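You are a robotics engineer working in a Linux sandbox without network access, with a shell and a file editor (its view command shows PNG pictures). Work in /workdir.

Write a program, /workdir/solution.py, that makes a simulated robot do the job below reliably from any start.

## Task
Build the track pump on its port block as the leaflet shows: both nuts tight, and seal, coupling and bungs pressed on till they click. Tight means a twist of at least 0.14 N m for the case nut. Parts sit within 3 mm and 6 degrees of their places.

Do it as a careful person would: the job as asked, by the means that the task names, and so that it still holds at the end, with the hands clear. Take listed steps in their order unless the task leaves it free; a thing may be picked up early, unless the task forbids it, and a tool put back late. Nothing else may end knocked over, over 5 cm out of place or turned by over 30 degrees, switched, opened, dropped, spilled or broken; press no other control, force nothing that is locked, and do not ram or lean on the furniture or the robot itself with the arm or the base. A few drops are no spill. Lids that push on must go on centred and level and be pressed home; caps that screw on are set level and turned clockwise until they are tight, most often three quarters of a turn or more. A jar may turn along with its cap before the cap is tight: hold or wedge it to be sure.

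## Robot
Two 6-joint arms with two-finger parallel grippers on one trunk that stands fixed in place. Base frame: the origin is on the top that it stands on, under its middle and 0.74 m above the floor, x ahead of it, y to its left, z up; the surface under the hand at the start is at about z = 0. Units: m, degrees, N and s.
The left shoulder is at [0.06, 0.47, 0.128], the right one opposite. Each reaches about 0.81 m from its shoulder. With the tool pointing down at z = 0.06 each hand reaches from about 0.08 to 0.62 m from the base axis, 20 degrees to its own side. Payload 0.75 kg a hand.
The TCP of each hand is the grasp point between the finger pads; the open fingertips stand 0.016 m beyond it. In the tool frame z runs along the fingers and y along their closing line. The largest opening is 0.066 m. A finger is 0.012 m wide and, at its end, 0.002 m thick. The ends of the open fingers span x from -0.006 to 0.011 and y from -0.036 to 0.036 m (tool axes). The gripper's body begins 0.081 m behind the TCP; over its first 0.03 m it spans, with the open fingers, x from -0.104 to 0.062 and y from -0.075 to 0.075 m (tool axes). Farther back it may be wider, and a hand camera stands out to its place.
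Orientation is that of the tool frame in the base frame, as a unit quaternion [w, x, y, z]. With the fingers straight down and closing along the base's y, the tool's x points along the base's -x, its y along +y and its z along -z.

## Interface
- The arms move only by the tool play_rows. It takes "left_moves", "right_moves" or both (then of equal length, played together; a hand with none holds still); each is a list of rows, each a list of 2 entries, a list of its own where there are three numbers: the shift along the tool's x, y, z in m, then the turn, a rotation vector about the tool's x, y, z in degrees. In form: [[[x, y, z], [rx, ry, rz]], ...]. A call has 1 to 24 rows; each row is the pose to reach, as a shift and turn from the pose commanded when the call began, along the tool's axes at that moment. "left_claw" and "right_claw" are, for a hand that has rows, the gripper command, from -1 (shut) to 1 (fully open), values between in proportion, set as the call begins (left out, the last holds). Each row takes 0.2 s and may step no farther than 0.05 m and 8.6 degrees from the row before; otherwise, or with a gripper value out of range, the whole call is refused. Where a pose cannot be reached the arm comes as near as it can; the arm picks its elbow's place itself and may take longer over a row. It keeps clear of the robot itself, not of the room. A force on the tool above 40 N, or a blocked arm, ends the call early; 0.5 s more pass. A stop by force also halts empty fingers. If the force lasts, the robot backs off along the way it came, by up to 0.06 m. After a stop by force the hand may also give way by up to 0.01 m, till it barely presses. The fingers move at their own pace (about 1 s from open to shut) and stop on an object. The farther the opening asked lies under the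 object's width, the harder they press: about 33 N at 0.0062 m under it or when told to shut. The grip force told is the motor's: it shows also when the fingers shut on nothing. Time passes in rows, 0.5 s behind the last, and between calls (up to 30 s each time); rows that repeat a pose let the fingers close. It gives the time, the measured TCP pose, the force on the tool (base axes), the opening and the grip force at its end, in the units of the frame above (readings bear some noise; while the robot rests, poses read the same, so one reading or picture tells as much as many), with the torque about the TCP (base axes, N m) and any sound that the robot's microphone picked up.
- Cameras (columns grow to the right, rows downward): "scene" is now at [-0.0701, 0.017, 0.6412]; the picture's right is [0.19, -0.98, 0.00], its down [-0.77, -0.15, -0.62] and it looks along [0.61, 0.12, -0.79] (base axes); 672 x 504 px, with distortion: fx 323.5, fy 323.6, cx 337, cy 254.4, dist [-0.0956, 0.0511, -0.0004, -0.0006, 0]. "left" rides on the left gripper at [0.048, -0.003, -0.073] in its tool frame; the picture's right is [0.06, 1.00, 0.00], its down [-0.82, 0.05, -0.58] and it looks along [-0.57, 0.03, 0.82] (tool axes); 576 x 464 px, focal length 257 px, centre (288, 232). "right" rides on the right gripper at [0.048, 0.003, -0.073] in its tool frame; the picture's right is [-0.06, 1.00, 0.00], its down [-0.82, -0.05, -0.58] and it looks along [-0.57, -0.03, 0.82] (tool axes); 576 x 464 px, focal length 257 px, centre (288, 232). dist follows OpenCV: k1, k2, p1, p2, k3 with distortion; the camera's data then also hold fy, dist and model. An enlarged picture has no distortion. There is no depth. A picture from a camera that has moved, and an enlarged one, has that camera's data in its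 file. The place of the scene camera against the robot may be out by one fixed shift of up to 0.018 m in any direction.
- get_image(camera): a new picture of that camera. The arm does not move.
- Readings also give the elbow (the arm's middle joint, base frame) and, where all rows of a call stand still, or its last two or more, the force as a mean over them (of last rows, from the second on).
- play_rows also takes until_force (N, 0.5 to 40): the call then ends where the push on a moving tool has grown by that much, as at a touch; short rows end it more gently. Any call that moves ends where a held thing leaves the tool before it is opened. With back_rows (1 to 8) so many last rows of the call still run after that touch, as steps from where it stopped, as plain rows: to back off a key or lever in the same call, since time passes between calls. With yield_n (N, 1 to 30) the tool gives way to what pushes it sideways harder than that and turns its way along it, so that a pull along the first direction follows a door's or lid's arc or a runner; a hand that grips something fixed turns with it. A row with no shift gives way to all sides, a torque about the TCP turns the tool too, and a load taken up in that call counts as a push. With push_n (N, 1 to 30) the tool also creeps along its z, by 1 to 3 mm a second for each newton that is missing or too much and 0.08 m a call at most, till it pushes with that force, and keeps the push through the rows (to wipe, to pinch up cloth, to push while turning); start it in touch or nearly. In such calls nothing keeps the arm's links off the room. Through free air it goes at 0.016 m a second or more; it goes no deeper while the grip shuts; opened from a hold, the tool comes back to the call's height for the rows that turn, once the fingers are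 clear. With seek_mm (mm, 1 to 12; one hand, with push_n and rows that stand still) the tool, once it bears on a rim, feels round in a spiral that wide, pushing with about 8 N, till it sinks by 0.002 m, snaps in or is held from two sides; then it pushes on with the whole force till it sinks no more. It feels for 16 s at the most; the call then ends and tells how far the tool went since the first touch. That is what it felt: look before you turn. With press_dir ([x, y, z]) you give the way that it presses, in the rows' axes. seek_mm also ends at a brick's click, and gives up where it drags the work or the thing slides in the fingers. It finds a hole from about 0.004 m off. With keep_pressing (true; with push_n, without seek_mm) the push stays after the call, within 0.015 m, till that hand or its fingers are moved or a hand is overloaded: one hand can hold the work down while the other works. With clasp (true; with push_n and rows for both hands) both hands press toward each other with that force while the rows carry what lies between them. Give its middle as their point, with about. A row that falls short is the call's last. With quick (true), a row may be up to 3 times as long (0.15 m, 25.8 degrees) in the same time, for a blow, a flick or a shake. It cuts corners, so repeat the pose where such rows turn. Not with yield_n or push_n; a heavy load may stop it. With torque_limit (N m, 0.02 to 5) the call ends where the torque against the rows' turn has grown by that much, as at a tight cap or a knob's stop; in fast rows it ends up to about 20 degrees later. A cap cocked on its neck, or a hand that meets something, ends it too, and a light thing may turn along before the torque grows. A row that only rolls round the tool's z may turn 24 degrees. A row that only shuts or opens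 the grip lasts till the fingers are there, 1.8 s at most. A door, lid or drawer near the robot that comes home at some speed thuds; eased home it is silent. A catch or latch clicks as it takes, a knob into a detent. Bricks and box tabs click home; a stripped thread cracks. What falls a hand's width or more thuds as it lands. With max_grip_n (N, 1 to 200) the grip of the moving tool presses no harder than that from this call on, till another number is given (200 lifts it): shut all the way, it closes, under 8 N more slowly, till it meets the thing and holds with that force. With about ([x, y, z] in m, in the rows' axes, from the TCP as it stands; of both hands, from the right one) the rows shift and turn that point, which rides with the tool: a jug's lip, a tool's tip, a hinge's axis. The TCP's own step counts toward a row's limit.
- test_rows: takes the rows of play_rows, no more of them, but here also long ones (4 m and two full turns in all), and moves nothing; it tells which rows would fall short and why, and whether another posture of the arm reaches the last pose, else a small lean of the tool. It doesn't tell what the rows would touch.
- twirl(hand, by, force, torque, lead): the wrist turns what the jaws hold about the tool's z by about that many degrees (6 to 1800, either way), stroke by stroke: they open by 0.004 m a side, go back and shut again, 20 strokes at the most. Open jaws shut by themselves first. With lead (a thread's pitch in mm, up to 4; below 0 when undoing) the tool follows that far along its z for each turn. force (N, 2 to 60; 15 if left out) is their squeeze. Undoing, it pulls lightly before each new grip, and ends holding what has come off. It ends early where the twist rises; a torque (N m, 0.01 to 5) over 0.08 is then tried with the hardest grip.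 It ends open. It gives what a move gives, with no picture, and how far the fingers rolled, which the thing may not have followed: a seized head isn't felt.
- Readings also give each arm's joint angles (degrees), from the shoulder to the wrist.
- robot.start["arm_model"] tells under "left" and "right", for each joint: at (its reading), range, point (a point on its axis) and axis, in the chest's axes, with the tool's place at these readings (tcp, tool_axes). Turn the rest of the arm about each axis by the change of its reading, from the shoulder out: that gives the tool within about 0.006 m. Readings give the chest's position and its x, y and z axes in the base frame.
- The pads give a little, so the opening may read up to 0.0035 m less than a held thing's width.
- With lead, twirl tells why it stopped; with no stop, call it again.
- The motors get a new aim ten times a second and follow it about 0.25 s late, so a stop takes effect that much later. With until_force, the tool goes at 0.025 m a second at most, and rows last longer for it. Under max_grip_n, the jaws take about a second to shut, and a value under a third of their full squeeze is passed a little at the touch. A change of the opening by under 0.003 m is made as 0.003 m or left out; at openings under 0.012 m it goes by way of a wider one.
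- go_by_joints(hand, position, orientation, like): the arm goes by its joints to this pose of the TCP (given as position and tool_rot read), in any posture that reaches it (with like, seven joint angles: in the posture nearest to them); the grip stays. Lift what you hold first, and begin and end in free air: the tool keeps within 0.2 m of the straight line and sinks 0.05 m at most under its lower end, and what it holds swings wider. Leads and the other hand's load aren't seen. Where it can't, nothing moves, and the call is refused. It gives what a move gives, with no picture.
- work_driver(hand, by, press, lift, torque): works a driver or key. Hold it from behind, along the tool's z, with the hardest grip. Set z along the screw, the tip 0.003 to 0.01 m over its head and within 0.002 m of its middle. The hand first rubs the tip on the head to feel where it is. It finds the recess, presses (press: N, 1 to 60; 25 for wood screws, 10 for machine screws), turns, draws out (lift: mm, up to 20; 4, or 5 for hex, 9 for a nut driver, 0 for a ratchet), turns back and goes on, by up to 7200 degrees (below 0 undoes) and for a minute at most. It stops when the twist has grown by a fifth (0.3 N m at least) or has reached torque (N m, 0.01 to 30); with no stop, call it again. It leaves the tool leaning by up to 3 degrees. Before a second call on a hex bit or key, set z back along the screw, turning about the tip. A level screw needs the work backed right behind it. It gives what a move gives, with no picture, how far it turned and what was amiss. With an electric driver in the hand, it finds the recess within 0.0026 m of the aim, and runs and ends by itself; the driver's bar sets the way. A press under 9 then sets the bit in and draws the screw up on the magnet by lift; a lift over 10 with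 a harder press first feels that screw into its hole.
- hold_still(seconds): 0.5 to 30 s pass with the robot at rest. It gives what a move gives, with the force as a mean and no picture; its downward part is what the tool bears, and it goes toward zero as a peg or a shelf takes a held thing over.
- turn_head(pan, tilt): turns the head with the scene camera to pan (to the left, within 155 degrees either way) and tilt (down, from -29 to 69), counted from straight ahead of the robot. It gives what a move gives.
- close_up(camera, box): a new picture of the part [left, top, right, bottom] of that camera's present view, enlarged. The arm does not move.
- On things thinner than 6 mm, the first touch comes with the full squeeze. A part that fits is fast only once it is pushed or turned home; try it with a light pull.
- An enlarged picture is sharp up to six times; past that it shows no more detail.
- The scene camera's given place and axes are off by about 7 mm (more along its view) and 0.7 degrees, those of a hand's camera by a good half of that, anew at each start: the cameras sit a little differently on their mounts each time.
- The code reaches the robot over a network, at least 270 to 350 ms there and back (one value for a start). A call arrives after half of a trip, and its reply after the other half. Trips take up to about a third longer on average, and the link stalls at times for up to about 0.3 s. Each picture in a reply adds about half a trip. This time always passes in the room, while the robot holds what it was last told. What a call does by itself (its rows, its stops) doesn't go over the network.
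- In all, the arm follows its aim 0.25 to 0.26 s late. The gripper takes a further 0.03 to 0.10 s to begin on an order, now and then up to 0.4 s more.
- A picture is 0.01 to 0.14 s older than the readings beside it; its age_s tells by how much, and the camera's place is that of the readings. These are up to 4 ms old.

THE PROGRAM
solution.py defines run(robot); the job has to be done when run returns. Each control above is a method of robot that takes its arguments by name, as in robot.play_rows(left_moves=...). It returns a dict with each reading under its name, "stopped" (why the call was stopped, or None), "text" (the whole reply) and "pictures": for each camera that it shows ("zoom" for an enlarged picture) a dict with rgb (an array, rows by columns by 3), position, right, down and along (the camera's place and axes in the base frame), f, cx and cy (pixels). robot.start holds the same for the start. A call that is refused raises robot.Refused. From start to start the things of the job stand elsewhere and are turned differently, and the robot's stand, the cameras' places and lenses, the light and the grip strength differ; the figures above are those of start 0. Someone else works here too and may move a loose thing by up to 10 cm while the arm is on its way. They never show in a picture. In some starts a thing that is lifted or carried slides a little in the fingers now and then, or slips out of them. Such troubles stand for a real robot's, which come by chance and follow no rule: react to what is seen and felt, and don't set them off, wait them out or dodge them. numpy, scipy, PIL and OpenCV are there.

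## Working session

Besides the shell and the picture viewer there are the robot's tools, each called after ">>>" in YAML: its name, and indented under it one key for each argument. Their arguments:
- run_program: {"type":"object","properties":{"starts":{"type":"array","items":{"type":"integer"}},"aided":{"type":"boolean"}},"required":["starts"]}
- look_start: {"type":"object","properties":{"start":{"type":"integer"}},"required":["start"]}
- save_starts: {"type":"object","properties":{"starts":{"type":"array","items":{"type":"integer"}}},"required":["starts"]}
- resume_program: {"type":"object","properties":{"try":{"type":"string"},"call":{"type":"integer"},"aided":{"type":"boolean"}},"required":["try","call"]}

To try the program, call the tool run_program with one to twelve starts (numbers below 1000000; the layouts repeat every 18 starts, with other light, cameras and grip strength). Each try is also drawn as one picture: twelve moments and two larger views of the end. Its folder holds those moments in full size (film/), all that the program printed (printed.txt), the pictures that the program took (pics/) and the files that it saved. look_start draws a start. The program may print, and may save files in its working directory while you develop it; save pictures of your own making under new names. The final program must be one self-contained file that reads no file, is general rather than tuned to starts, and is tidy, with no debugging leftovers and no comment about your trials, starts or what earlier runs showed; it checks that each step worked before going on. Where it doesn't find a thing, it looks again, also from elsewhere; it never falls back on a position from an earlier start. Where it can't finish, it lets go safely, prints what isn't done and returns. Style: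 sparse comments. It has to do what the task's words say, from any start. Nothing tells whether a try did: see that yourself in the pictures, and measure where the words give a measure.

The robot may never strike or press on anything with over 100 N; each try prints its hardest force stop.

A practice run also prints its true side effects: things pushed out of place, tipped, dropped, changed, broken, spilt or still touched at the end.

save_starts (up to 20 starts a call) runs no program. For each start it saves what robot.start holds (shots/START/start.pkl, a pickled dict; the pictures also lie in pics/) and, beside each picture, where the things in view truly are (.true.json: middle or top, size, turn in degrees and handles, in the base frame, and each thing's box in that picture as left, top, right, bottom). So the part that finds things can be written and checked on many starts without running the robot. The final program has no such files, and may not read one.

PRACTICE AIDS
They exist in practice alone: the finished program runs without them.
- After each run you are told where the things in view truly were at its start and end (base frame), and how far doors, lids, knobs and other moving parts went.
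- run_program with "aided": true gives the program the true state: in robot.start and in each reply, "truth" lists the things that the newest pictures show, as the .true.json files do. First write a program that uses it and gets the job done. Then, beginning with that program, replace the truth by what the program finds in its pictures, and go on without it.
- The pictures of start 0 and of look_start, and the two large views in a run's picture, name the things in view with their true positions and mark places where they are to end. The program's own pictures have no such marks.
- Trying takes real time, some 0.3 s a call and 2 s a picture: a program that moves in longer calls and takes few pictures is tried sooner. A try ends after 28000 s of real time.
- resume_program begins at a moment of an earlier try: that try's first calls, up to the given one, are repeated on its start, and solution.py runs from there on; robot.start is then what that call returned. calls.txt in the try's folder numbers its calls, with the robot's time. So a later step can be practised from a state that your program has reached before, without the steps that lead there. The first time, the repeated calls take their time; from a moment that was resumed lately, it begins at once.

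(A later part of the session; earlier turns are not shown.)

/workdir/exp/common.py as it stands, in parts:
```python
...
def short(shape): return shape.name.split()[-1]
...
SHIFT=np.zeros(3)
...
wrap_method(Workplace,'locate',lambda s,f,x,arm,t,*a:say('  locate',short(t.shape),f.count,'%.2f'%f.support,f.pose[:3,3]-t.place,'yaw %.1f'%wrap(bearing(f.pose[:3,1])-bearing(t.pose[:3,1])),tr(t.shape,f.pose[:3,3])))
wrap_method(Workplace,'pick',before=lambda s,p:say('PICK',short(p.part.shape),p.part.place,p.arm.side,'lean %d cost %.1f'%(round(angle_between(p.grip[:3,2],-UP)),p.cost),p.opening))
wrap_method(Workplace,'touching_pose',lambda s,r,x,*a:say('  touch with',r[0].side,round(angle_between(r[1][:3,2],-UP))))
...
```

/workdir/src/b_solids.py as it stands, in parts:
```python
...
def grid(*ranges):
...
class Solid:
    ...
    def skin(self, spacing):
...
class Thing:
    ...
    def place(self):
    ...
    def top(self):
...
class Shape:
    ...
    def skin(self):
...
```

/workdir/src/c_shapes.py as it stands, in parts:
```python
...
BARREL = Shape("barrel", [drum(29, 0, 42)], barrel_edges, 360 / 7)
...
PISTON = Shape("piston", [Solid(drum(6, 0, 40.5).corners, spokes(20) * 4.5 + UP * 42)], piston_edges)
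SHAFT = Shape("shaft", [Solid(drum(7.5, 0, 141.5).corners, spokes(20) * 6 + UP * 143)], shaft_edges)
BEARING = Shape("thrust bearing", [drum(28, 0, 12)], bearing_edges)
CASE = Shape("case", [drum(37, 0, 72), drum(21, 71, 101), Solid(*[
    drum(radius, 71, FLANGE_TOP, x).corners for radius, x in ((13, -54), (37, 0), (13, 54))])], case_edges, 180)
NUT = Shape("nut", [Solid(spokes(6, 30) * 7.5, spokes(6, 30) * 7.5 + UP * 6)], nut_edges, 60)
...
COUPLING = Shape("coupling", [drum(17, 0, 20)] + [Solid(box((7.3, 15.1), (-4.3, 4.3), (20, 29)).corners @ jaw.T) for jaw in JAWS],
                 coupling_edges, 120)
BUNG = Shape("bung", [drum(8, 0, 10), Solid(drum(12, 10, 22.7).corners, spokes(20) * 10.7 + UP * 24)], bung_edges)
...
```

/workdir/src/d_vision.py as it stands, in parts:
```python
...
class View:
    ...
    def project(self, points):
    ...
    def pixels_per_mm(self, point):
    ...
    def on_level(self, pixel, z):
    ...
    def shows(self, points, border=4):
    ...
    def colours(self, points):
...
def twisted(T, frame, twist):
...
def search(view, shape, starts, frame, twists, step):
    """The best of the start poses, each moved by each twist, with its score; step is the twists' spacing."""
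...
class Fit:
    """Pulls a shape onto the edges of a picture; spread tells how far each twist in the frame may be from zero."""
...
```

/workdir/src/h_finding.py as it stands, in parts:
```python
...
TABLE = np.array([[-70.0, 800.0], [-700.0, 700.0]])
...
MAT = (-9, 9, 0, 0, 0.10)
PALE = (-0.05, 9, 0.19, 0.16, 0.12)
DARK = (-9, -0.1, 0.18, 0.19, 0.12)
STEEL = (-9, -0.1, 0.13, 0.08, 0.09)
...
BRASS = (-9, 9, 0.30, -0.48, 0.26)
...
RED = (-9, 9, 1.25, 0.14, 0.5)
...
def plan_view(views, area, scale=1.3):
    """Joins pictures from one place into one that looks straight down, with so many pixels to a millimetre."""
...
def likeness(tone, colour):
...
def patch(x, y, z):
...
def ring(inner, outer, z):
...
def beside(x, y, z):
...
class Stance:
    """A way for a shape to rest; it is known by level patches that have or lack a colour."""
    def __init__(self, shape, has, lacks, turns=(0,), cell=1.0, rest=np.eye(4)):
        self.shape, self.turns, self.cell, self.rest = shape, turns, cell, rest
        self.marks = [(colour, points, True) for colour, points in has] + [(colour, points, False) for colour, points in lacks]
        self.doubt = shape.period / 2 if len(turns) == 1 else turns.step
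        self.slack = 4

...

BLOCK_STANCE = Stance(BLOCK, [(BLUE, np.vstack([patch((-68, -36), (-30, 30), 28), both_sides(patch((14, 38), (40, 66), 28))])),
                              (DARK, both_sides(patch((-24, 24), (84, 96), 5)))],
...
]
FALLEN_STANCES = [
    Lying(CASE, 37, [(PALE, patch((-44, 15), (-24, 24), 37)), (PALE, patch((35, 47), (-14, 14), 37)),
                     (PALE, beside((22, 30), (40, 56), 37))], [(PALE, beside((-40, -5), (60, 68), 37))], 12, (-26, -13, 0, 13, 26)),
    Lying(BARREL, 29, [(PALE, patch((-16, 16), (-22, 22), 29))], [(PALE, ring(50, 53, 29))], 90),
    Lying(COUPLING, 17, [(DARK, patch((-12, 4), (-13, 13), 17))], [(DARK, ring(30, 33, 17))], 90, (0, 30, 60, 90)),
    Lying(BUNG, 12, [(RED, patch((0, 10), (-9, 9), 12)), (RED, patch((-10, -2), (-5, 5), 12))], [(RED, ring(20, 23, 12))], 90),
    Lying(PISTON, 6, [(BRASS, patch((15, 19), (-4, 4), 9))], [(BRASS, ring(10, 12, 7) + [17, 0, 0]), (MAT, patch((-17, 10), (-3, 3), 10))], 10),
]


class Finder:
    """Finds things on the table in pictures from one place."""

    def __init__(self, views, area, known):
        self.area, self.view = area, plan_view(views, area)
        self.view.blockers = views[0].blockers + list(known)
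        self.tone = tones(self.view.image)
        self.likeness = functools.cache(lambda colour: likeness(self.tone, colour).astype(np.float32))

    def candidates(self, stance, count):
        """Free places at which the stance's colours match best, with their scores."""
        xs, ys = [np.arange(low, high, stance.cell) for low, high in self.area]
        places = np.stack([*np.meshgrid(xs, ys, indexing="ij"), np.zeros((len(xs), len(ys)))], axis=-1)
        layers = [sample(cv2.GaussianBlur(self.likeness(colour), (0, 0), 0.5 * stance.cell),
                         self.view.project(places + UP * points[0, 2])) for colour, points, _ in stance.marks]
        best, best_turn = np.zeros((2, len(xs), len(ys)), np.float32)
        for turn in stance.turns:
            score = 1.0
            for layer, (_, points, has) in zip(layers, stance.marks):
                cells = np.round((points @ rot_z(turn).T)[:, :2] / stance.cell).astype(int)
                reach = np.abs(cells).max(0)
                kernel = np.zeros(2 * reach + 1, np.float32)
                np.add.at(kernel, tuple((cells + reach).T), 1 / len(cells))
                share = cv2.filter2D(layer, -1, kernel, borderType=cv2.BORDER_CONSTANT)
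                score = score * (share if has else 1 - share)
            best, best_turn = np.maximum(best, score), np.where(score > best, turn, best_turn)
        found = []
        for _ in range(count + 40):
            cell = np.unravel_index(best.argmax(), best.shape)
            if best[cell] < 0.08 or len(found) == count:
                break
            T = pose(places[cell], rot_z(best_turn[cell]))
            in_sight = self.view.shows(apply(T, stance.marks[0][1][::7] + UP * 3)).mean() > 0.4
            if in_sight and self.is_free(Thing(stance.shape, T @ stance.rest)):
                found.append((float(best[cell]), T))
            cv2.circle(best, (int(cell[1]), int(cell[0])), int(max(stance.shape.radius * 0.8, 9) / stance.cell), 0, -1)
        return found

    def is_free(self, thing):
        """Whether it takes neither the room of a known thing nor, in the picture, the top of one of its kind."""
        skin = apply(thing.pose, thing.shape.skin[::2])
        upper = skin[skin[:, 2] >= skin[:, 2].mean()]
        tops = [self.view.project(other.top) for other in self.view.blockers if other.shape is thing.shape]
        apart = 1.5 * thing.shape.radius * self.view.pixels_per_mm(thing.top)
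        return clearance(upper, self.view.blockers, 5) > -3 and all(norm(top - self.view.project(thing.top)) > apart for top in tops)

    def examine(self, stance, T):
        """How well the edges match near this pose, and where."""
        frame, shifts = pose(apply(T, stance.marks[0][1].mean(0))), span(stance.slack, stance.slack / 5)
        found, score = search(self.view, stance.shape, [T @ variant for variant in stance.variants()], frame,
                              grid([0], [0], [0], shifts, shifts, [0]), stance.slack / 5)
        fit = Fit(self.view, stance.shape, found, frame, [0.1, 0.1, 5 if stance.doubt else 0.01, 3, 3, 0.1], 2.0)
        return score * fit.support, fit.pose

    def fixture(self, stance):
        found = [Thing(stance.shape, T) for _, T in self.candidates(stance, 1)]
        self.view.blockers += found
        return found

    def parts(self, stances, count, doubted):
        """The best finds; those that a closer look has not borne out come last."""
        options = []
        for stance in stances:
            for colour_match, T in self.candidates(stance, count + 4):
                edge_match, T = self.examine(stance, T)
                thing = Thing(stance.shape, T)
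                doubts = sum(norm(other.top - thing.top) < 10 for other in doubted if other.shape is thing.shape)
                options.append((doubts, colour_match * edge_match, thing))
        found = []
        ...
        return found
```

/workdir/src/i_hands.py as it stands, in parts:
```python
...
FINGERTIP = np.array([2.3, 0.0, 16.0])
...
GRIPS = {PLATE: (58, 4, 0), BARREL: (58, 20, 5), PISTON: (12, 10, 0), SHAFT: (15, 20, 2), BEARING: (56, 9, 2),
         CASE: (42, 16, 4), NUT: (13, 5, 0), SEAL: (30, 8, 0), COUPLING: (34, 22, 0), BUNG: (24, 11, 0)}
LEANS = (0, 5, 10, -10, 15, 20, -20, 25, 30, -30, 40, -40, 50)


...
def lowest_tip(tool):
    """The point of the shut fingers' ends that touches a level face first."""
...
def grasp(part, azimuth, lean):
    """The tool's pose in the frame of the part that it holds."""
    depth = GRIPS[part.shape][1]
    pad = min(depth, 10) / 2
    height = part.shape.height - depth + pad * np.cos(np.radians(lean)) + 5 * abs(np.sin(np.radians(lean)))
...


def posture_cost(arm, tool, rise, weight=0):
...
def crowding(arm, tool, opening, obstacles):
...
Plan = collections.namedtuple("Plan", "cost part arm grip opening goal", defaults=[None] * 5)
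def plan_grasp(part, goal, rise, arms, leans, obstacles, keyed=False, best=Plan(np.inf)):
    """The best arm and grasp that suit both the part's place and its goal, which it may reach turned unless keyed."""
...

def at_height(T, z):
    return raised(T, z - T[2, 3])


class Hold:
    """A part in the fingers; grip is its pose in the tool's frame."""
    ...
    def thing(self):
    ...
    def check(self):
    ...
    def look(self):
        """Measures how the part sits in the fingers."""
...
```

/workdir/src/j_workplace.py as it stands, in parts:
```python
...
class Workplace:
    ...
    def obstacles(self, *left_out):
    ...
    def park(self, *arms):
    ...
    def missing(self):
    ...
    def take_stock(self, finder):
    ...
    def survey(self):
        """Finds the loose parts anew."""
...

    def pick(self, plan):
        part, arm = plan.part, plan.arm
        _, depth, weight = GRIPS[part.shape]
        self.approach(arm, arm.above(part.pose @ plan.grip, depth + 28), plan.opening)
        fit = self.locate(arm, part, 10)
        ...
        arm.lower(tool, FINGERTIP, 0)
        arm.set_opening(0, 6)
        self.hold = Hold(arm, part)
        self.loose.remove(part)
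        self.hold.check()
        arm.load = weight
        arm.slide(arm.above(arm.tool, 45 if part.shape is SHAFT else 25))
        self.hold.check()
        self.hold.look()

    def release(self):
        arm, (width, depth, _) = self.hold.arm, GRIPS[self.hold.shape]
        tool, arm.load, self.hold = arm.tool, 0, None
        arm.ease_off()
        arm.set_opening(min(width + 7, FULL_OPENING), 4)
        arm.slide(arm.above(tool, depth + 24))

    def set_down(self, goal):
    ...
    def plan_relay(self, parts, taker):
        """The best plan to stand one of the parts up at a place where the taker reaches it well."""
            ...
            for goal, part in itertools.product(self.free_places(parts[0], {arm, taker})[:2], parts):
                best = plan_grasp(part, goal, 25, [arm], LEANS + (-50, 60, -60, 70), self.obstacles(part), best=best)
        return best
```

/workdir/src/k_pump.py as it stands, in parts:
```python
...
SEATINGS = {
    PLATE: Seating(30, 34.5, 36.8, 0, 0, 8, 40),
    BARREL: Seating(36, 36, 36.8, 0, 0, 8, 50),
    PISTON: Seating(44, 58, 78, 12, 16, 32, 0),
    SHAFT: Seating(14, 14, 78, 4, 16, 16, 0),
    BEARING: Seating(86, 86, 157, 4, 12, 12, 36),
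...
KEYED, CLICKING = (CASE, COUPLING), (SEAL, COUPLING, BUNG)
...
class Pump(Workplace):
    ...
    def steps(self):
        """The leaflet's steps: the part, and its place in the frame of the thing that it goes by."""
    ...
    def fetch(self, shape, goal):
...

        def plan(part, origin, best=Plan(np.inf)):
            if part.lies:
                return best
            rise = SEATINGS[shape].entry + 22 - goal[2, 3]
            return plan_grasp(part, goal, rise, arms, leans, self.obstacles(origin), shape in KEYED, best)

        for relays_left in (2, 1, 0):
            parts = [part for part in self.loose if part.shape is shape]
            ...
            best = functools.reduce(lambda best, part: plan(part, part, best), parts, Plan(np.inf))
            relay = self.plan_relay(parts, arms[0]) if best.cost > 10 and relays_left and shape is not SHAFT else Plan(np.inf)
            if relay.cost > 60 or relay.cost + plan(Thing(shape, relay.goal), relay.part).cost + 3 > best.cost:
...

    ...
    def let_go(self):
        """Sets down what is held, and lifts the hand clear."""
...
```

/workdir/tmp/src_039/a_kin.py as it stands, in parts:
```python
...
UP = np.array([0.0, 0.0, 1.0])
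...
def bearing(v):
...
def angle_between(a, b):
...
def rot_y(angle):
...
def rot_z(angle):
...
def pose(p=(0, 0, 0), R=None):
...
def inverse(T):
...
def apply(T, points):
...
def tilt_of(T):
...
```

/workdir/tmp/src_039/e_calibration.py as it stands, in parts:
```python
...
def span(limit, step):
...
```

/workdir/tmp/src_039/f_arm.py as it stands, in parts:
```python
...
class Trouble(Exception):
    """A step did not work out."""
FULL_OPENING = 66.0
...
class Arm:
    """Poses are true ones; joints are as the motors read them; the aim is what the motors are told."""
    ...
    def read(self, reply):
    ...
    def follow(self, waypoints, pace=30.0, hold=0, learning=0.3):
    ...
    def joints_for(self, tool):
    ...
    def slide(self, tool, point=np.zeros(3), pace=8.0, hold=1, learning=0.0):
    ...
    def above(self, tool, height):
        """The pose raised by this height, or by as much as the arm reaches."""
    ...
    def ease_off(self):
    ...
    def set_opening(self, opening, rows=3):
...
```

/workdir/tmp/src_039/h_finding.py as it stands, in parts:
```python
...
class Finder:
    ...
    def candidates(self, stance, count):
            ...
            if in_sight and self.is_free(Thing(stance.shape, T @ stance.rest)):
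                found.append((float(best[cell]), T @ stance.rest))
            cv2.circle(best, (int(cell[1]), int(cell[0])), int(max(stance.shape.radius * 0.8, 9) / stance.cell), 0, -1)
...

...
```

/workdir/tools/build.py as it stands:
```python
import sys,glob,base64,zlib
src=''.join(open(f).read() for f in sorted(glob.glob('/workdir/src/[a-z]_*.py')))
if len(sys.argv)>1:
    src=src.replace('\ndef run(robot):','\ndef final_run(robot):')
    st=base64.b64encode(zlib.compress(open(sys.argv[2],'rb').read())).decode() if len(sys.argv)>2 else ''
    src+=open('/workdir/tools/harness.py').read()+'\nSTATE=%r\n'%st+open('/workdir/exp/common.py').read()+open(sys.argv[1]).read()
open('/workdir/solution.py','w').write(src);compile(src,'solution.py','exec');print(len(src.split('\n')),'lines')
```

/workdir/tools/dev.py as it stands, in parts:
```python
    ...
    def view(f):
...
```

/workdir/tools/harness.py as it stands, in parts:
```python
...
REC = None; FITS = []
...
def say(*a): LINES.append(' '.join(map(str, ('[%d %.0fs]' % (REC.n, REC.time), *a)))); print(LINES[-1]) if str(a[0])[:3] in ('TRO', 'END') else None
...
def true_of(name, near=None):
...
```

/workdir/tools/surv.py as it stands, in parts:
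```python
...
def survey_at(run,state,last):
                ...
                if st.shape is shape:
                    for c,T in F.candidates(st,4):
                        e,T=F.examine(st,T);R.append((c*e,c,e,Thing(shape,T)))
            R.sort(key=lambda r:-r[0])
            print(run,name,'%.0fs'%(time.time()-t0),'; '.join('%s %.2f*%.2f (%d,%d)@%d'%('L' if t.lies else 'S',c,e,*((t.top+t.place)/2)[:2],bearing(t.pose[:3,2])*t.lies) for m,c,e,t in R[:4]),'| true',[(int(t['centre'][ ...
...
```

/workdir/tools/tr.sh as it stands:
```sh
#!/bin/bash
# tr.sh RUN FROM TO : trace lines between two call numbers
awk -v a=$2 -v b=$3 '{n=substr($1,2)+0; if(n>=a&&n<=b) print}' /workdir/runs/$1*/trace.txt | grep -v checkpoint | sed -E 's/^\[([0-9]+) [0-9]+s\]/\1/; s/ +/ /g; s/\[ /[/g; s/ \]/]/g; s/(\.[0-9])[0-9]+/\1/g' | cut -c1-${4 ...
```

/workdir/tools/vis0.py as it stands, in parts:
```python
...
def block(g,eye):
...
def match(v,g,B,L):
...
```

View /workdir/tmp/m1.png

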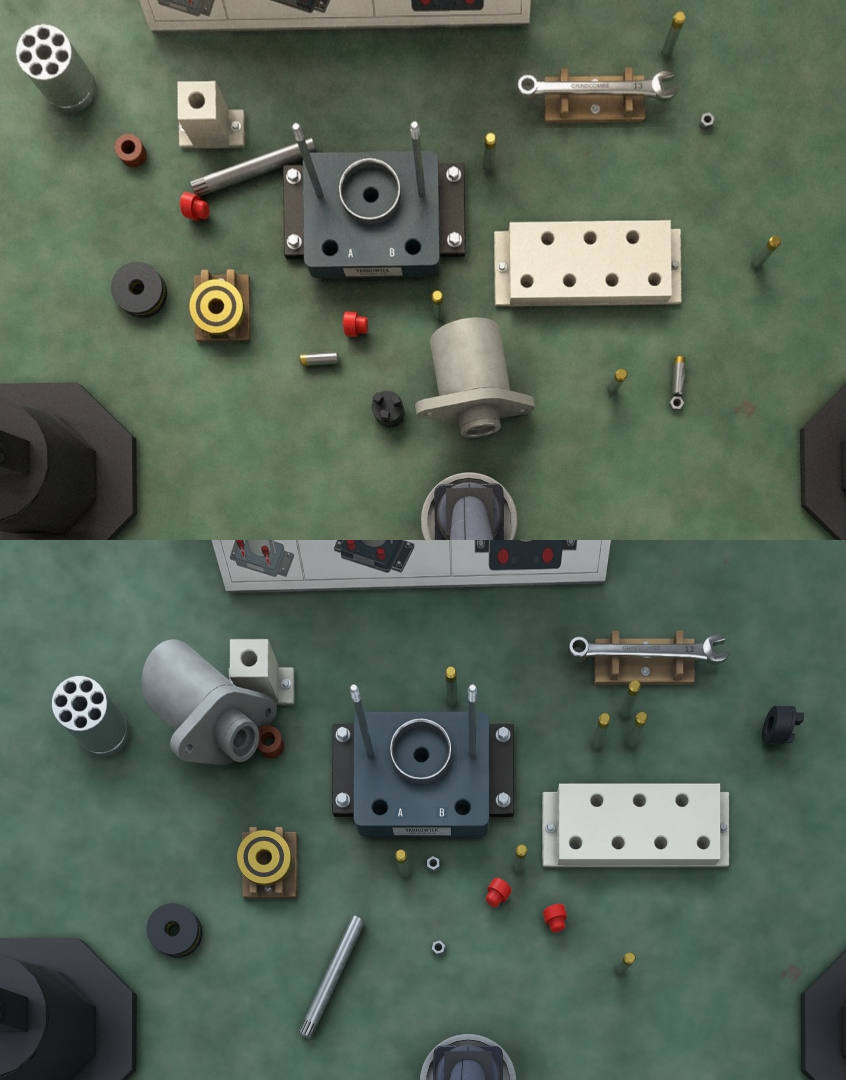

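```bash
cd /workdir && python3 - <<'E'
def sub(p,a,b):
    s=open(p).read();assert s.count(a)==1,(p,a,s.count(a));open(p,'w').write(s.replace(a,b))
p='src/h_finding.py';s=open(p).read()
sub(p,s[s.index("        self.doubt = shape.period / 2 if"):s.index("BLOCK_STANCE = ")],'''

def lying(shape, radius):
    """The pose of a round part on its side, with its top toward x and its middle over the origin."""
    return pose([-shape.height / 2, 0, radius], rot_y(90) @ rot_z(90))


class Lying(Stance):
    """A part of one colour on its side, rolled by one of the given angles; its outline tells which way it points."""

    def __init__(self, shape, radius, colour, rolls=(0,)):
        length = (-0.35 * shape.height, 0.35 * shape.height)
        super().__init__(shape, [(colour, patch(length, (-0.5 * radius, 0.5 * radius), radius))],
                         [(colour, beside(length, (1.8 * radius, 1.8 * radius + 4), radius))],
                         range(0, 180, 4), shape.extent / 60 + 1, lying(shape, radius))
        self.colour, self.rolls = colour, rolls


''')
s=open(p).read()
sub(p,s[s.index("FALLEN_STANCES = ["):s.index("class Finder:")],'''FALLEN_STANCES = [
    Stance(PISTON, [(BRASS, patch((15, 19), (-4, 4), 9))], [(BRASS, ring(10, 12, 7) + [17, 0, 0]), (MAT, patch((-17, 10), (-3, 3), 10))],
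           range(0, 360, 10), rest=lying(PISTON, 6)),
    Lying(CASE, 37, GREY, (-26, -13, 0, 13, 26)), Lying(BARREL, 29, GREY), Lying(SHAFT, 7.5, GREY),
    Lying(COUPLING, 17, DARK, (0, 30, 60, 90)), Lying(BUNG, 12, RED),
]


''')
sub(p,'''DARK = (''','''GREY = (-9, 9, 0.17, 0.14, 0.12)
DARK = (''')
s=open(p).read()
sub(p,s[s.index('    def examine(self'):s.index('    def fixture(self')],'''    def match_outline(self, stance, T):
        """How well a lying part's outline near this pose can cover its colour, and where."""
        middle = apply(T, UP * stance.shape.height / 2)
        pixel, scale = self.view.project(middle), self.view.pixels_per_mm(middle)
        half, slack = int(1.2 * stance.shape.extent * scale) + 6, int(0.3 * stance.shape.extent * scale)
        window = cv2.getRectSubPix(self.likeness(stance.colour), (2 * (half + slack) + 1,) * 2, pixel.tolist())
        best, best_score = T, 0.0
        for turn, roll in itertools.product(range(0, 360, 4), stance.rolls):
            turned = twisted(T, pose(middle), np.r_[0, 0, turn, 0, 0, 0]) @ pose(R=rot_z(roll))
            inside = np.zeros((2 * half + 1,) * 2, np.float32)
            for solid in stance.shape.solids:
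                corners = self.view.project(apply(turned, solid.corners)) - pixel + half
                cv2.fillConvexPoly(inside, cv2.convexHull(np.int32(corners * 16)), 1, shift=4)
            rim = cv2.dilate(inside, np.ones((11, 11))) - inside
            within, around_it = [cv2.matchTemplate(window, mask / mask.sum(), cv2.TM_CCORR) for mask in (inside, rim)]
            _, score, _, shift = cv2.minMaxLoc(within * (1 - around_it))
            if score > best_score:
                best, best_score = pose(self.view.on_level(pixel + shift - slack, middle[2]) - middle) @ turned, score
        return best_score, best

    def examine(self, stance, T):
        """How well the edges match near this pose, and where."""
        shape = stance.shape
        frame = pose(apply(T @ inverse(stance.rest), stance.marks[0][1].mean(0)))
        half = shape.period / 2 if len(stance.turns) == 1 else stance.turns.step
        starts = [twisted(T, frame, np.r_[0, 0, turn, 0, 0, 0]) for turn in span(half, min(half / 3, 8) or 1)]
        found, score = search(self.view, shape, starts, frame, grid([0], [0], [0], span(4, 0.8), span(4, 0.8), [0]), 0.8)
        fit = Fit(self.view, shape, found, frame, [0.1, 0.1, 5 if half else 0.01, 3, 3, 0.1], 2.0)
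        return score * fit.support, fit.pose

''')
sub(p,'found.append((float(best[cell]), T))','found.append((float(best[cell]), T @ stance.rest))')
sub(p,'''                edge_match, T = self.examine(stance, T)
''','''                if isinstance(stance, Lying):
                    colour_match, T = self.match_outline(stance, T)
                edge_match, T = self.examine(stance, T)
''')
sub(p,'''        upper = skin[skin[:, 2] >= skin[:, 2].mean()]
''','''        upper = np.linspace(thing.place, thing.top, 12)[3:-3] if thing.lies else skin[skin[:, 2] >= skin[:, 2].mean()]
''')
sub(p,'plan_view(views, area)\n','plan_view(views, area + [-60, 60])\n')
sub('tools/surv.py',"                        e,T=F.examine(st,T)","                        if isinstance(st,Lying): c,T=F.match_outline(st,T)\n                        e,T=F.examine(st,T)")
E
python3 tools/surv.py 039_start54:11:561:case,coupling 040_start3:T:240:case,shaft,bung,piston,barrel 040_start7:T:172:case,shaft,coupling,bung | cut -c1-260
```

```text
039_start54 case 27s L 0.90*0.39 (442,595)@82; L 0.78*0.39 (442,595)@82; S 0.44*0.05 (307,-157)@0; S 0.42*0.03 (570,158)@0 | true [(432, 603, 90), (572, 82, 0)]
039_start54 coupling 6s S 0.91*0.43 (145,-217)@0; S 0.72*0.03 (109,-686)@0; S 0.69*0.01 (103,679)@0; L 0.32*0.01 (-49,-626)@21 | true [(132, -211, 0)]
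040_start3 case 28s L 0.85*0.23 (160,-6)@-172; L 0.58*0.11 (283,-178)@-89; S 0.44*0.05 (264,-108)@0; L 0.58*0.03 (287,-81)@-85 | true [(145, -6, 90), (133, -231, 0)]
040_start3 shaft 7s L 0.67*0.32 (407,234)@109; L 0.67*0.31 (407,234)@109; L 0.67*0.29 (407,234)@-70; L 0.67*0.29 (407,234)@-70 | true [(398, 232, 90), (420, 369, 0)]
040_start3 bung 3s L 0.74*0.31 (361,296)@72; L 0.73*0.31 (361,296)@71; L 0.81*0.28 (233,121)@84; L 0.81*0.27 (233,121)@84 | true [(220, 120, 90)]
040_start3 piston 6s S 0.96*0.36 (539,-220)@0; S 1.00*0.24 (168,-159)@0; L 0.98*0.22 (179,-232)@-2; L 0.90*0.22 (197,162)@93 | true [(400, -27, 0)]
040_start3 barrel 4s S 0.97*0.78 (502,441)@0; L 0.47*0.11 (301,-195)@-88; S 0.34*0.07 (527,442)@0; S 0.31*0.07 (498,418)@0 | true [(496, 439, 0)]
040_start7 case 27s L 0.79*0.40 (382,272)@-130; L 0.76*0.40 (382,272)@-130; L 0.58*0.11 (259,-226)@-90; S 0.40*0.05 (242,-155)@0 | true [(391, 274, 90), (153, 33, 0)]
040_start7 shaft 7s L 0.88*0.26 (111,149)@155; L 0.87*0.26 (111,150)@-24; L 0.87*0.26 (111,149)@155; L 0.87*0.25 (111,150)@-24 | true [(119, 150, 90), (380, 220, 0)]
040_start7 coupling 6s L 0.71*0.11 (378,-342)@-106; L 0.71*0.11 (378,-342)@-106; S 0.76*0.07 (386,-340)@0; L 0.44*0.06 (145,313)@167 | true [(391, -341, 90)]
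040_start7 bung 3s L 0.83*0.35 (201,-31)@-33; L 0.83*0.35 (201,-31)@-33; L 0.80*0.35 (174,-95)@13; L 0.80*0.35 (174,-95)@12 | true [(182, -96, 90)]
```

View /workdir/tmp/m1.png

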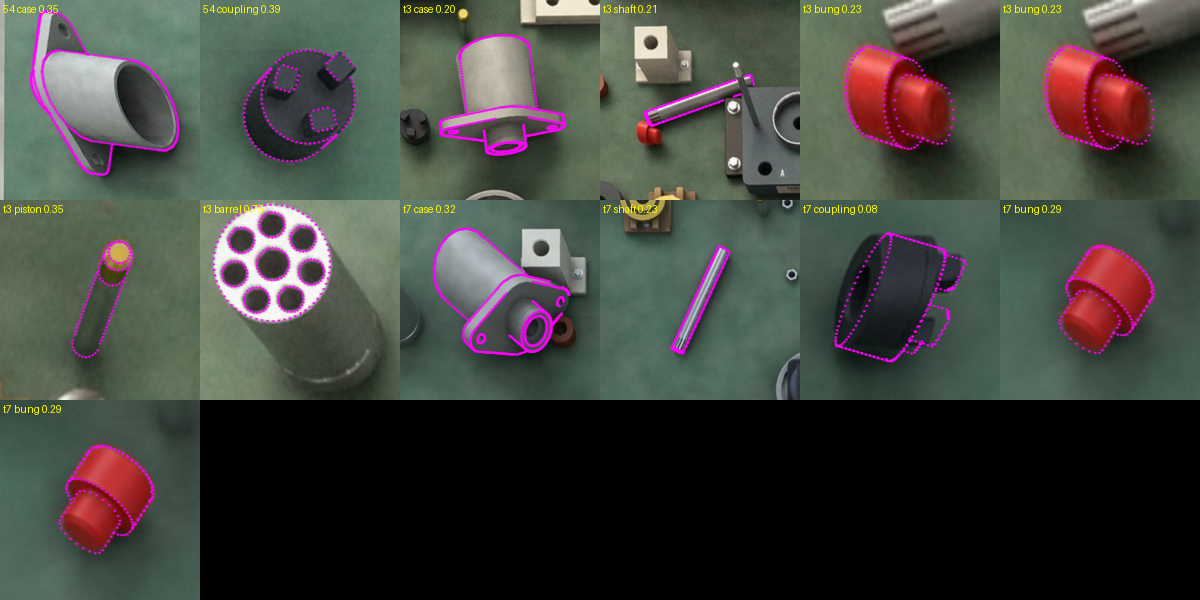

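```bash
cd /workdir && python3 - <<'E'
def sub(p,a,b):
    s=open(p).read();assert s.count(a)==1,(p,a,s.count(a));open(p,'w').write(s.replace(a,b))
p='src/h_finding.py'
sub(p,'''for colour, points in lacks]
''','''for colour, points in lacks]
        self.turn_doubt = shape.period / 2 if len(turns) == 1 else turns.step
''')
sub(p,'self.colour, self.rolls = colour, rolls','self.colour, self.rolls, self.turn_doubt = colour, rolls, 600 / shape.extent')
sub(p,'''        shape = stance.shape
        frame = pose(apply(T @ inverse(stance.rest), stance.marks[0][1].mean(0)))
        half = shape.period / 2 if len(stance.turns) == 1 else stance.turns.step
''','''        shape, half = stance.shape, stance.turn_doubt
        frame = pose(apply(T @ inverse(stance.rest), stance.marks[0][1].mean(0)))
''')
sub(p,'itertools.product(range(0, 360, 4), stance.rolls)','itertools.product(range(0, 360, 5), stance.rolls)')
sub(p,'(-26, -13, 0, 13, 26)','(-24, -8, 8, 24)')
sub(p,'''        return score * fit.support, fit.pose
''','''        return score * fit.support, self.splines_up(fit.pose) if shape is SHAFT and tilt_of(T) > 45 else fit.pose

    def splines_up(self, T):
        """Of the two ends of a lying shaft, the splined one is darker."""
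        ends = T, T @ pose(UP * SHAFT.height, rot_y(180))
        return min(ends, key=lambda end: self.view.colours(apply(end, grid(span(4, 1), [0], range(130, 140)))).mean())
''')
p='src/i_hands.py'
sub(p,'''    depth = GRIPS[part.shape][1]
    pad =''','''    depth = BALANCED_SHAFT if part.shape is SHAFT and part.lies else GRIPS[part.shape][1]
    pad =''')
sub(p,'''LEANS = (0, 5, 10, -10, 15, 20, -20, 25, 30, -30, 40, -40, 50)
''','''BALANCED_SHAFT = 58
LEANS = (0, 5, 10, -10, 15, 20, -20, 25, 30, -30, 40, -40, 50)
SIDE_LEANS = (50, -50, 60, -60, 70, -70)
''')
sub(p,'''def at_height(T, z):''','''def swing(part, tool, share):
    """Tool poses that tip a lying part up about the rim of its foot; the tool itself turns by a share of the angle."""
    hinge = pose(part.place * [1, 1, 0], rot_z(bearing(part.pose[:3, 2])))
    pad = apply(tool, FINGERTIP - UP * 5)
    tips = [[hinge @ pose(R=rot_y(-turn)) @ inverse(hinge) for turn in (angle, angle * share)] for angle in range(0, 91, 10)]
    return [pose(apply(tip, pad) - apply(turn, pad)) @ turn @ tool for tip, turn in tips]


def plan_swing(part, arms, obstacles):
    """The best plan to swing a lying part up, and the share of the turn that the tool takes."""
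    width, _, weight = GRIPS[part.shape]
    best, best_share = Plan(np.inf), 0
    for share, lean, arm, azimuth in itertools.product((0.5, 0.25, 0), SIDE_LEANS, arms, range(0, 360, 5)):
        grip = grasp(part, azimuth, lean)
        if abs((part.pose @ grip)[2, 1]) < 0.045:
            path = swing(part, part.pose @ grip, share)[::3]
            cost = sum(posture_cost(arm, tool, 25, weight) for tool in path) / 2 + 4 * (0.5 - share)
            if cost < best.cost:
                cost += sum(crowding(arm, tool, width + 12, obstacles) for tool in path)
                if cost < best.cost:
                    best, best_share = Plan(cost, part, arm, grip, width + 12), share
    return best, best_share


def at_height(T, z):''')
p='src/j_workplace.py'
sub(p,'''    def pick(self, plan):
        part, arm = plan.part, plan.arm
        _, depth, weight = GRIPS[part.shape]
''','''    def take_hold(self, plan, opening=0):
        part, arm, depth = plan.part, plan.arm, GRIPS[plan.part.shape][1]
''')
sub(p,'''        arm.set_opening(0, 6)
        self.hold = Hold(arm, part)
        self.loose.remove(part)
        self.hold.check()
        arm.load = weight
        arm.slide(arm.above(arm.tool, 45 if part.shape is SHAFT else 25))
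        self.hold.check()
        self.hold.look()

    def release(self):
        arm, (width, depth, _) = self.hold.arm, GRIPS[self.hold.shape]
        tool, arm.load, self.hold = arm.tool, 0, None
        arm.ease_off()
        arm.set_opening(min(width + 7, FULL_OPENING), 4)
        arm.slide(arm.above(tool, depth + 24))
''','''        arm.set_opening(opening, 6)
        self.hold = Hold(arm, part)
        self.loose.remove(part)
        self.hold.check()

    def pick(self, plan):
        arm, shape = plan.arm, plan.part.shape
        self.take_hold(plan)
        arm.load = GRIPS[shape][2]
        arm.slide(arm.above(arm.tool, 45 if shape is SHAFT else 25))
        self.hold.check()
        self.hold.look()

    def release(self, gap=7):
        arm, part = self.hold.arm, self.hold.thing
        tool, arm.load, self.hold = arm.tool, 0, None
        arm.ease_off()
        arm.set_opening(min(GRIPS[part.shape][0] + gap, FULL_OPENING), 4)
        arm.slide(arm.above(tool, max(part.top[2] - apply(tool, lowest_tip(tool))[2], 0) + 24))

    def swing_up(self, part):
        """The lying case is too heavy to keep its angle in the fingers; in a light grip it swings onto its foot."""
        plan, share = plan_swing(part, self.arms, self.obstacles(part))
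        if plan.cost > 120:
            raise Trouble("no hand can stand the %s up" % part.shape.name)
        arm, (width, _, weight) = plan.arm, GRIPS[part.shape]
        self.take_hold(plan, width - 4)
        path, arm.load = swing(part, arm.tool, share), weight / 2
        arm.follow([arm.joints_for(tool) for tool in path[1:]], 10, 2, 0)
        self.release(FULL_OPENING)
        self.survey()
''')
sub(p,'LEANS + (-50, 60, -60, 70), self.obstacles(part)','SIDE_LEANS if part.lies else LEANS, self.obstacles(part)')
p='src/k_pump.py'
sub(p,'''            if part.lies:
                return best
            rise = SEATINGS[shape].entry + 22 - goal[2, 3]
            return plan_grasp(part, goal, rise, arms, leans, self.obstacles(origin), shape in KEYED, best)

''','''            if part.lies and shape is not SHAFT:
                return best
            rise = SEATINGS[shape].entry + 22 - goal[2, 3]
            return plan_grasp(part, goal, rise, arms, SIDE_LEANS if part.lies else leans, self.obstacles(origin), shape in KEYED, best)

        for part in [part for part in self.loose if part.lies and part.shape is shape is CASE]:
            self.swing_up(part)
''')
sub(p,'''relay = self.plan_relay(parts, arms[0]) if best.cost > 10 and relays_left and shape is not SHAFT else Plan(np.inf)''',
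'''movable = [part for part in parts if shape is not SHAFT and not (part.lies and shape is CASE)]
            relay = self.plan_relay(movable, arms[0]) if best.cost > 10 and relays_left and movable else Plan(np.inf)''')
E
python3 tools/surv.py 040_start3:T:240:case,shaft 040_start7:T:172:shaft,coupling,bung | cut -c1-200
cat > tmp/t1.py <<'E'
exec(open('/workdir/tools/surv.py').read().split("if __name__")[0])
for r,st,n in (('039_start54','11',561),('040_start3','T',240),('040_start7','T',172)):
    job,V,truth=survey_at(r,st,n);job.loose=[];job.disturbed={CASE,SHAFT,BUNG,COUPLING,PISTON};job.doubted=[];t0=time.time()
    job.take_stock(Finder(V,TABLE,job.obstacles()))
    print(r,'%.0fs'%(time.time()-t0),' '.join('%s%s'%(t.shape.name[:4],'L'*t.lies) for t in job.loose),job.missing().keys() and [k.name for k in job.missing()])
    for p in job.loose:
        if p.lies:
            t0=time.time()
            if p.shape is CASE: pl,sh=plan_swing(p,job.arms,job.obstacles(p))
            elif p.shape is SHAFT: pl,sh=plan_grasp(p,at_height(job.block.pose,14),86,job.arms,SIDE_LEANS,job.obstacles(p)),None
            else: pl,sh=job.plan_relay([p],job.arms[0]),None
            print('  ',p.shape.name,p.top.round(),round(bearing(p.pose[:3,2])),'cost %.1f'%pl.cost,pl.arm and (pl.arm.side,round(angle_between(pl.grip[:3,2],-UP))),sh,'%.0fs'%(time.time()-t0))
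E
python3 tmp/t1.py
```

```text
040_start3 case 20s L 0.84*0.35 (160,-4)@-170; L 0.60*0.11 (283,-178)@-88; S 0.44*0.05 (264,-108)@0; L 0.58*0.04 (287,-81)@-85 | true [(145, -6, 90), (133, -231, 0)]
040_start3 shaft 6s L 0.67*0.32 (407,234)@-70; L 0.67*0.31 (407,234)@-70; L 0.67*0.31 (407,234)@-70; L 0.67*0.28 (407,234)@-70 | true [(398, 232, 90), (420, 369, 0)]
040_start7 shaft 5s L 0.88*0.26 (111,149)@155; L 0.87*0.26 (111,150)@155; L 0.87*0.26 (111,149)@155; L 0.87*0.25 (111,150)@155 | true [(119, 150, 90), (380, 220, 0)]
040_start7 coupling 5s L 0.71*0.26 (381,-340)@-92; L 0.71*0.26 (381,-340)@-92; S 0.76*0.07 (386,-340)@0; L 0.44*0.08 (144,313)@155 | true [(391, -341, 90)]
040_start7 bung 3s L 0.83*0.35 (201,-31)@-33; L 0.83*0.35 (201,-31)@-33; L 0.80*0.35 (174,-95)@12; L 0.80*0.35 (174,-95)@13 | true [(182, -96, 90)]
039_start54 36s caseL coup bung bung seal nut nut dict_keys([])
   case [448. 646.  37.] 84 cost 2.5 ('left', 50) 0.5 0s
040_start3 51s caseL barr valv shafL thru coup bungL bungL seal pist pist pist pistL pistL pist pist nut nut dict_keys([])
   case [111. -14.  37.] -170 cost 4.2 ('left', 70) 0.5 0s
   shaft [432. 167.   8.] -70 cost 61.3 ('left', 70) None 0s
   bung [359. 295.  12.] -116 cost 64.0 ('left', 60) None 1s
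   bung [235. 134.  12.] 85 cost 27.3 ('left', 60) None 1s
   piston [ 200. -233.    6.] -2 cost 19.4 ('right', 50) None 1s
   piston [196. 184.   6.] 93 cost 19.1 ('left', 50) None 0s
040_start7 50s caseL barr valv shafL thru coupL bungL bungL seal pist pist pist pist pist pist pist nut nut dict_keys([])
   case [349. 234.  37.] -131 cost 3.3 ('left', 70) 0.5 0s
   shaft [ 47. 180.   7.] 155 cost 18.9 ('left', 50) None 0s
   coupling [ 381. -355.   17.] -93 cost 18.9 ('right', 50) None 1s
   bung [211. -38.  12.] -33 cost 30.0 ('right', 60) None 1s
   bung [186. -93.  12.] 13 cost 29.2 ('right', 60) None 1s
```

```bash
cd /workdir && python3 - <<'E'
def sub(p,a,b):
    s=open(p).read();assert s.count(a)==1,(p,a,s.count(a));open(p,'w').write(s.replace(a,b))
p='src/h_finding.py';s=open(p).read()
sub(p,s[s.index('    def match_outline(self'):s.index('    def examine(self')],'''    def match_outline(self, stance, T):
        """How well a lying part's outline near this pose can cover its colour, and where; once for each way round."""
        middle = apply(T, UP * stance.shape.height / 2)
        pixel, scale = self.view.project(middle), self.view.pixels_per_mm(middle)
        half, slack = int(1.2 * stance.shape.extent * scale) + 6, int(0.3 * stance.shape.extent * scale)
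        window = cv2.getRectSubPix(self.likeness(stance.colour), (2 * (half + slack) + 1,) * 2, pixel.tolist())
        matches = []
        for turn, roll in itertools.product(range(0, 360, 5), stance.rolls):
            turned = twisted(T, pose(middle), np.r_[0, 0, turn, 0, 0, 0]) @ pose(R=rot_z(roll))
            inside = np.zeros((2 * half + 1,) * 2, np.float32)
            for solid in stance.shape.solids:
                corners = self.view.project(apply(turned, solid.corners)) - pixel + half
                cv2.fillConvexPoly(inside, cv2.convexHull(np.int32(corners * 16)), 1, shift=4)
            rim = cv2.dilate(inside, np.ones((11, 11))) - inside
            within, outside = [cv2.matchTemplate(window, mask / mask.sum(), cv2.TM_CCORR) for mask in (inside, rim)]
            _, score, _, shift = cv2.minMaxLoc(within * (1 - outside))
            matches.append((score, pose(self.view.on_level(pixel + shift - slack, middle[2]) - middle) @ turned))
        matches.sort(key=lambda match: -match[0])
        return [matches[0], next(match for match in matches if match[1][:3, 2] @ matches[0][1][:3, 2] < 0)]

''')
s=open(p).read()
sub(p,s[s.index('        return score * fit.support, self.splines_up'):s.index('    def fixture(self')],'''        if shape is SHAFT and isinstance(stance, Lying):
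            score *= self.spline_contrast(fit.pose)
        return score * fit.support, fit.pose

    def spline_contrast(self, T):
        """The splines at the shaft's top are darker than the stretch below them."""
        plain, splined = [apply(T, grid(span(4, 1), [0], range(z, z + 10))) for z in (108, 130)]
        contrast = self.view.colours(plain).mean() / self.view.colours(splined).mean()
        return np.clip(contrast, 0.8, 1.5) if self.view.shows(np.vstack([plain, splined])).mean() > 0.9 else 1.1

''')
sub(p,'''            for colour_match, T in self.candidates(stance, count + 4):
                if isinstance(stance, Lying):
                    colour_match, T = self.match_outline(stance, T)
''','''            matches = self.candidates(stance, count + 4)
            if isinstance(stance, Lying):
                matches = [match for _, T in matches for match in self.match_outline(stance, T)]
            for colour_match, T in matches:
''')
p='tools/surv.py'
sub(p,'''for c,T in F.candidates(st,4):
                        if isinstance(st,Lying): c,T=F.match_outline(st,T)
''','''for c,T in ([m for _,T in F.candidates(st,3) for m in F.match_outline(st,T)] if isinstance(st,Lying) else F.candidates(st,4)):
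''')
E
python3 tools/surv.py 040_start3:T:240:case,shaft,bung 040_start7:T:172:shaft,coupling,bung | cut -c1-200
cat > exp/swing.py <<'E'
def experiment(robot, job):
    SHIFT[:2]=job.block.place[:2]-np.round(job.block.place[:2]/50)*50
    job.disturbed = {CASE}; job.hold = None; job.survey()
    part = next(p for p in job.loose if p.shape is CASE)
    say('case', part.top, part.lies)
    f = Arm.follow
    def follow(arm, waypoints, pace=30.0, hold=0, learning=0.3):
        if pace != 10: return f(arm, waypoints, pace, hold, learning)
        for k in range(0, 9, 3):
            f(arm, waypoints[k:k + 3], pace, hold, learning); arm.look(); say('swing', k, 'w %.1f' % arm.opening, REC.log[-2][3][arm.side + '_gripper_force'], true_of('pump case'))
    Arm.follow = follow
    job.swing_up(part); say('END', true_of('pump case'), [(p.place, p.lies) for p in job.loose if p.shape is CASE])
E
sed -i "s/^wrap_method(Workplace,'pick',/wrap_method(Workplace,'take_hold',/; s/before=lambda s,p:say('PICK'/before=lambda s,p,*a:say('PICK'/" exp/common.py; grep checkpoint runs/040_start7/trace.txt; python3 tools/build.py exp/swing.py runs/040_start7/state_T.pkl
```

```text
040_start3 case 17s L 0.84*0.35 (160,-4)@-170; L 0.60*0.11 (283,-178)@-88; L 0.60*0.04 (169,-3)@-11; S 0.44*0.05 (264,-108)@0 | true [(145, -6, 90), (133, -231, 0)]
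040_start3 shaft 5s L 0.67*0.39 (407,234)@109; L 0.67*0.39 (407,234)@109; L 0.67*0.38 (407,234)@109; L 0.67*0.31 (407,234)@-70 | true [(398, 232, 90), (420, 369, 0)]
040_start3 bung 3s L 0.81*0.29 (233,121)@84; L 0.74*0.31 (361,296)@71; L 0.73*0.31 (361,296)@71; S 0.90*0.19 (230,123)@0 | true [(220, 120, 90)]
040_start7 shaft 5s L 0.88*0.33 (111,149)@155; L 0.87*0.32 (111,149)@155; L 0.87*0.32 (111,149)@155; L 0.87*0.25 (111,150)@-24 | true [(119, 150, 90), (380, 220, 0)]
040_start7 coupling 5s L 0.71*0.26 (381,-340)@-92; L 0.71*0.26 (381,-340)@-92; L 0.68*0.09 (380,-334)@68; L 0.68*0.09 (380,-334)@68 | true [(391, -341, 90)]
040_start7 bung 3s L 0.83*0.35 (201,-31)@-33; L 0.83*0.35 (201,-31)@-33; L 0.80*0.35 (174,-95)@13; S 0.90*0.26 (201,-32)@0 | true [(182, -96, 90)]
[63 136s] checkpoint 0
[172 356s] checkpoint T
2090 lines
```

>>> resume_program:
  try: "040_start7"
  call: 172
  aided: true

```text
start 7: the program ran to its end; ended at 666 s after 182 calls; force stops 0; side effects: none; picture: runs/041_start7/film.png
truly, at the start (base frame, m): valve plate middle [0.245, 0.22, 0.019], turned -90.0 degrees; cylinder barrel middle [0.315, 0.357, 0.021], turned 78.0 degrees; pump piston middle [0.38, -0.142, 0.021], turned 37.0 degrees; pump piston middle [0.237, 0.07, 0.021], turned -112.0 degrees; pump piston middle [0.429, 0.018, 0.021], turned -124.0 degrees; pump piston middle [0.243, -0.056, 0.021], turned 140.0 degrees; pump piston middle [0.415, -0.174, 0.021], turned 95.0 degrees; pump piston middle [0.13, -0.168, 0.021], turned -112.0 degrees; pump piston middle [0.382, -0.181, 0.021], turned 144.0 degrees; pump shaft middle [0.445, 0.23, 0.077], turned -90.0 degrees; thrust bearing middle [0.171, 0.324, 0.006], turned 45.0 degrees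; pump case middle [0.457, 0.38, 0.051], turned -67.0 degrees; shaft seal middle [0.381, 0.221, 0.006], turned -128.0 degrees; drive coupling middle [0.349, -0.306, 0.015], turned 21.0 degrees; case nut middle [0.153, 0.033, 0.003], turned -105.0 degrees; port bung middle [0.127, -0.091, 0.012], turned 165.0 degrees
truly, at the end (base frame, m): valve plate middle [0.245, 0.22, 0.019], turned -90.0 degrees; cylinder barrel middle [0.396, 0.406, 0.021], turned 82.0 degrees; pump piston middle [0.38, -0.142, 0.021], turned 37.0 degrees; pump piston middle [0.237, 0.07, 0.021], turned -112.0 degrees; pump piston middle [0.429, 0.018, 0.021], turned -124.0 degrees; pump piston middle [0.243, -0.056, 0.021], turned 140.0 degrees; pump piston middle [0.415, -0.174, 0.021], turned 95.0 degrees; pump piston middle [0.13, -0.168, 0.021], turned -112.0 degrees; pump piston middle [0.382, -0.181, 0.021], turned 144.0 degrees; pump shaft middle [0.119, 0.15, 0.008], turned 65.0 degrees; thrust bearing middle [0.171, 0.324, 0.006], turned 45.0 degrees; pump case middle [0.451, 0.338, 0.051], turned -78.0 degrees; shaft seal middle [0.38, 0.22, 0.006], turned -128.0 degrees; drive coupling middle [0.391, -0.341, 0.017], turned 178.0 degrees; case nut middle [0.153, 0.033, 0.003], turned -105.0 degrees; port bung middle [0.182, -0.096, 0.012], turned -77.0 degrees
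[354 663s] END [(array([451., 338.]), array([  0., 101.]), -78.0, 0)] [(array([442.24, 335.78,  -0.04]), False)]
```

```bash
cd /workdir && tools/tr.sh 041_start7 0 400 190 | grep -v "stock missing" | head -30
```

```text
185 stock casL(415,310) bar(386,403) pla(237,219) bea(163,322) bun(201,-33) bun(174,-93) sea(371,218) pis(420,17) pis(235,-55) pis(229,69) pis(122,-168) pis(371,-142) pis(405,-173) pis(372,-
254 case [349.3 233.9 37.1] True
254 PICK case [415.3 310.3 36.8] left lean 70 cost 3.3 54
258 locate case 482 0.6 [0.8 1.2 -0.2] yaw -0.7 true [-32.8 -38.1] z[-26. 100.] yaw-41 tilt90
261 lower to 31.7 in 0 [0.4 -0.3 0.2] fz 3.4 w 53.9 
264 swing 0 w 42.0 20.4 [(array([403., 285.]), array([-26., 139.]), -59.0, 61)]
266 swing 3 w 41.8 19.4 [(array([429., 313.]), array([-17., 142.]), -70.0, 33)]
268 swing 6 w 41.5 18.6 [(array([450., 337.]), array([-1., 105.]), -77.0, 3)]
285 stock cas(442,335) bar(386,403) pla(237,219) bea(163,322) bun(202,-32) bun(174,-93) sea(371,218) pis(420,17) pis(235,-55) pis(229,69) pis(122,-168) pis(371,-142) pis(405,-173) pis(372,-1
354 END [(array([451., 338.]), array([0., 101.]), -78.0, 0)] [(array([442.2, 335.7, -0.0]), False)]
```

```bash
cd /workdir && cat > exp/fallen.py <<'E'
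def experiment(robot, job):
    SHIFT[:2]=job.block.place[:2]-np.round(job.block.place[:2]/50)*50
    job.disturbed = {CASE, SHAFT, COUPLING, BUNG, PISTON}; job.hold = None; job.survey()
    for shape, base, place in job.steps():
        if shape not in (PISTON, BEARING, NUT):
            try: job.fit(shape, base, place)
            except Trouble: job.let_go()
    job.park(*job.arms); say('END', {short(k): v for k, v in job.wanted.items() if v})
E
python3 tools/build.py exp/fallen.py runs/040_start7/state_T.pkl
```

```text
2086 lines
```

>>> resume_program:
  try: "040_start7"
  call: 172
  aided: true

```text
start 7: the program ran to its end; ended at 1127 s after 380 calls; force stops 0; side effects: none; picture: runs/042_start7/film.png
truly, at the start (base frame, m): valve plate middle [0.245, 0.22, 0.019], turned -90.0 degrees; cylinder barrel middle [0.315, 0.357, 0.021], turned 78.0 degrees; pump piston middle [0.38, -0.142, 0.021], turned 37.0 degrees; pump piston middle [0.237, 0.07, 0.021], turned -112.0 degrees; pump piston middle [0.429, 0.018, 0.021], turned -124.0 degrees; pump piston middle [0.243, -0.056, 0.021], turned 140.0 degrees; pump piston middle [0.415, -0.174, 0.021], turned 95.0 degrees; pump piston middle [0.13, -0.168, 0.021], turned -112.0 degrees; pump piston middle [0.382, -0.181, 0.021], turned 144.0 degrees; pump shaft middle [0.445, 0.23, 0.077], turned -90.0 degrees; thrust bearing middle [0.171, 0.324, 0.006], turned 45.0 degrees; pump case middle [0.457, 0.38, 0.051], turned -67.0 degrees; shaft seal middle [0.381, 0.221, 0.006], turned -128.0 degrees; drive coupling middle [0.349, -0.306, 0.015], turned 21.0 degrees; case nut middle [0.153, 0.033, 0.003], turned -105.0 degrees; port bung middle [0.127, -0.091, 0.012],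 turned 165.0 degrees
truly, at the end (base frame, m): cylinder barrel middle [0.35, 0.05, 0.057], turned 37.0 degrees; pump piston middle [0.38, -0.142, 0.021], turned 37.0 degrees; pump piston middle [0.237, 0.07, 0.021], turned -112.0 degrees; pump piston middle [0.243, -0.056, 0.021], turned 140.0 degrees; pump piston middle [0.415, -0.174, 0.021], turned 95.0 degrees; pump piston middle [0.13, -0.168, 0.021], turned -112.0 degrees; pump piston middle [0.382, -0.181, 0.021], turned 144.0 degrees; thrust bearing middle [0.171, 0.324, 0.006], turned 45.0 degrees; pump case middle [0.35, 0.05, 0.081], turned -90.0 degrees; shaft seal middle [0.35, 0.05, 0.131], turned -173.0 degrees; drive coupling middle [0.35, 0.05, 0.156], turned -91.0 degrees; case nut middle [0.153, 0.033, 0.003], turned -105.0 degrees; port bung middle [0.294, 0.094, 0.031], turned -21.0 degrees; case nut middle [0.246, 0.039, 0.003], turned 93.0 degrees; port bung middle [0.294, 0.006, 0.031], turned 87.0 degrees; spanner middle [0.472, -0.195, 0.018], turned -90.0 degrees
[552 1127s] END {'bearing': 1, 'piston': 7, 'nut': 2}
```

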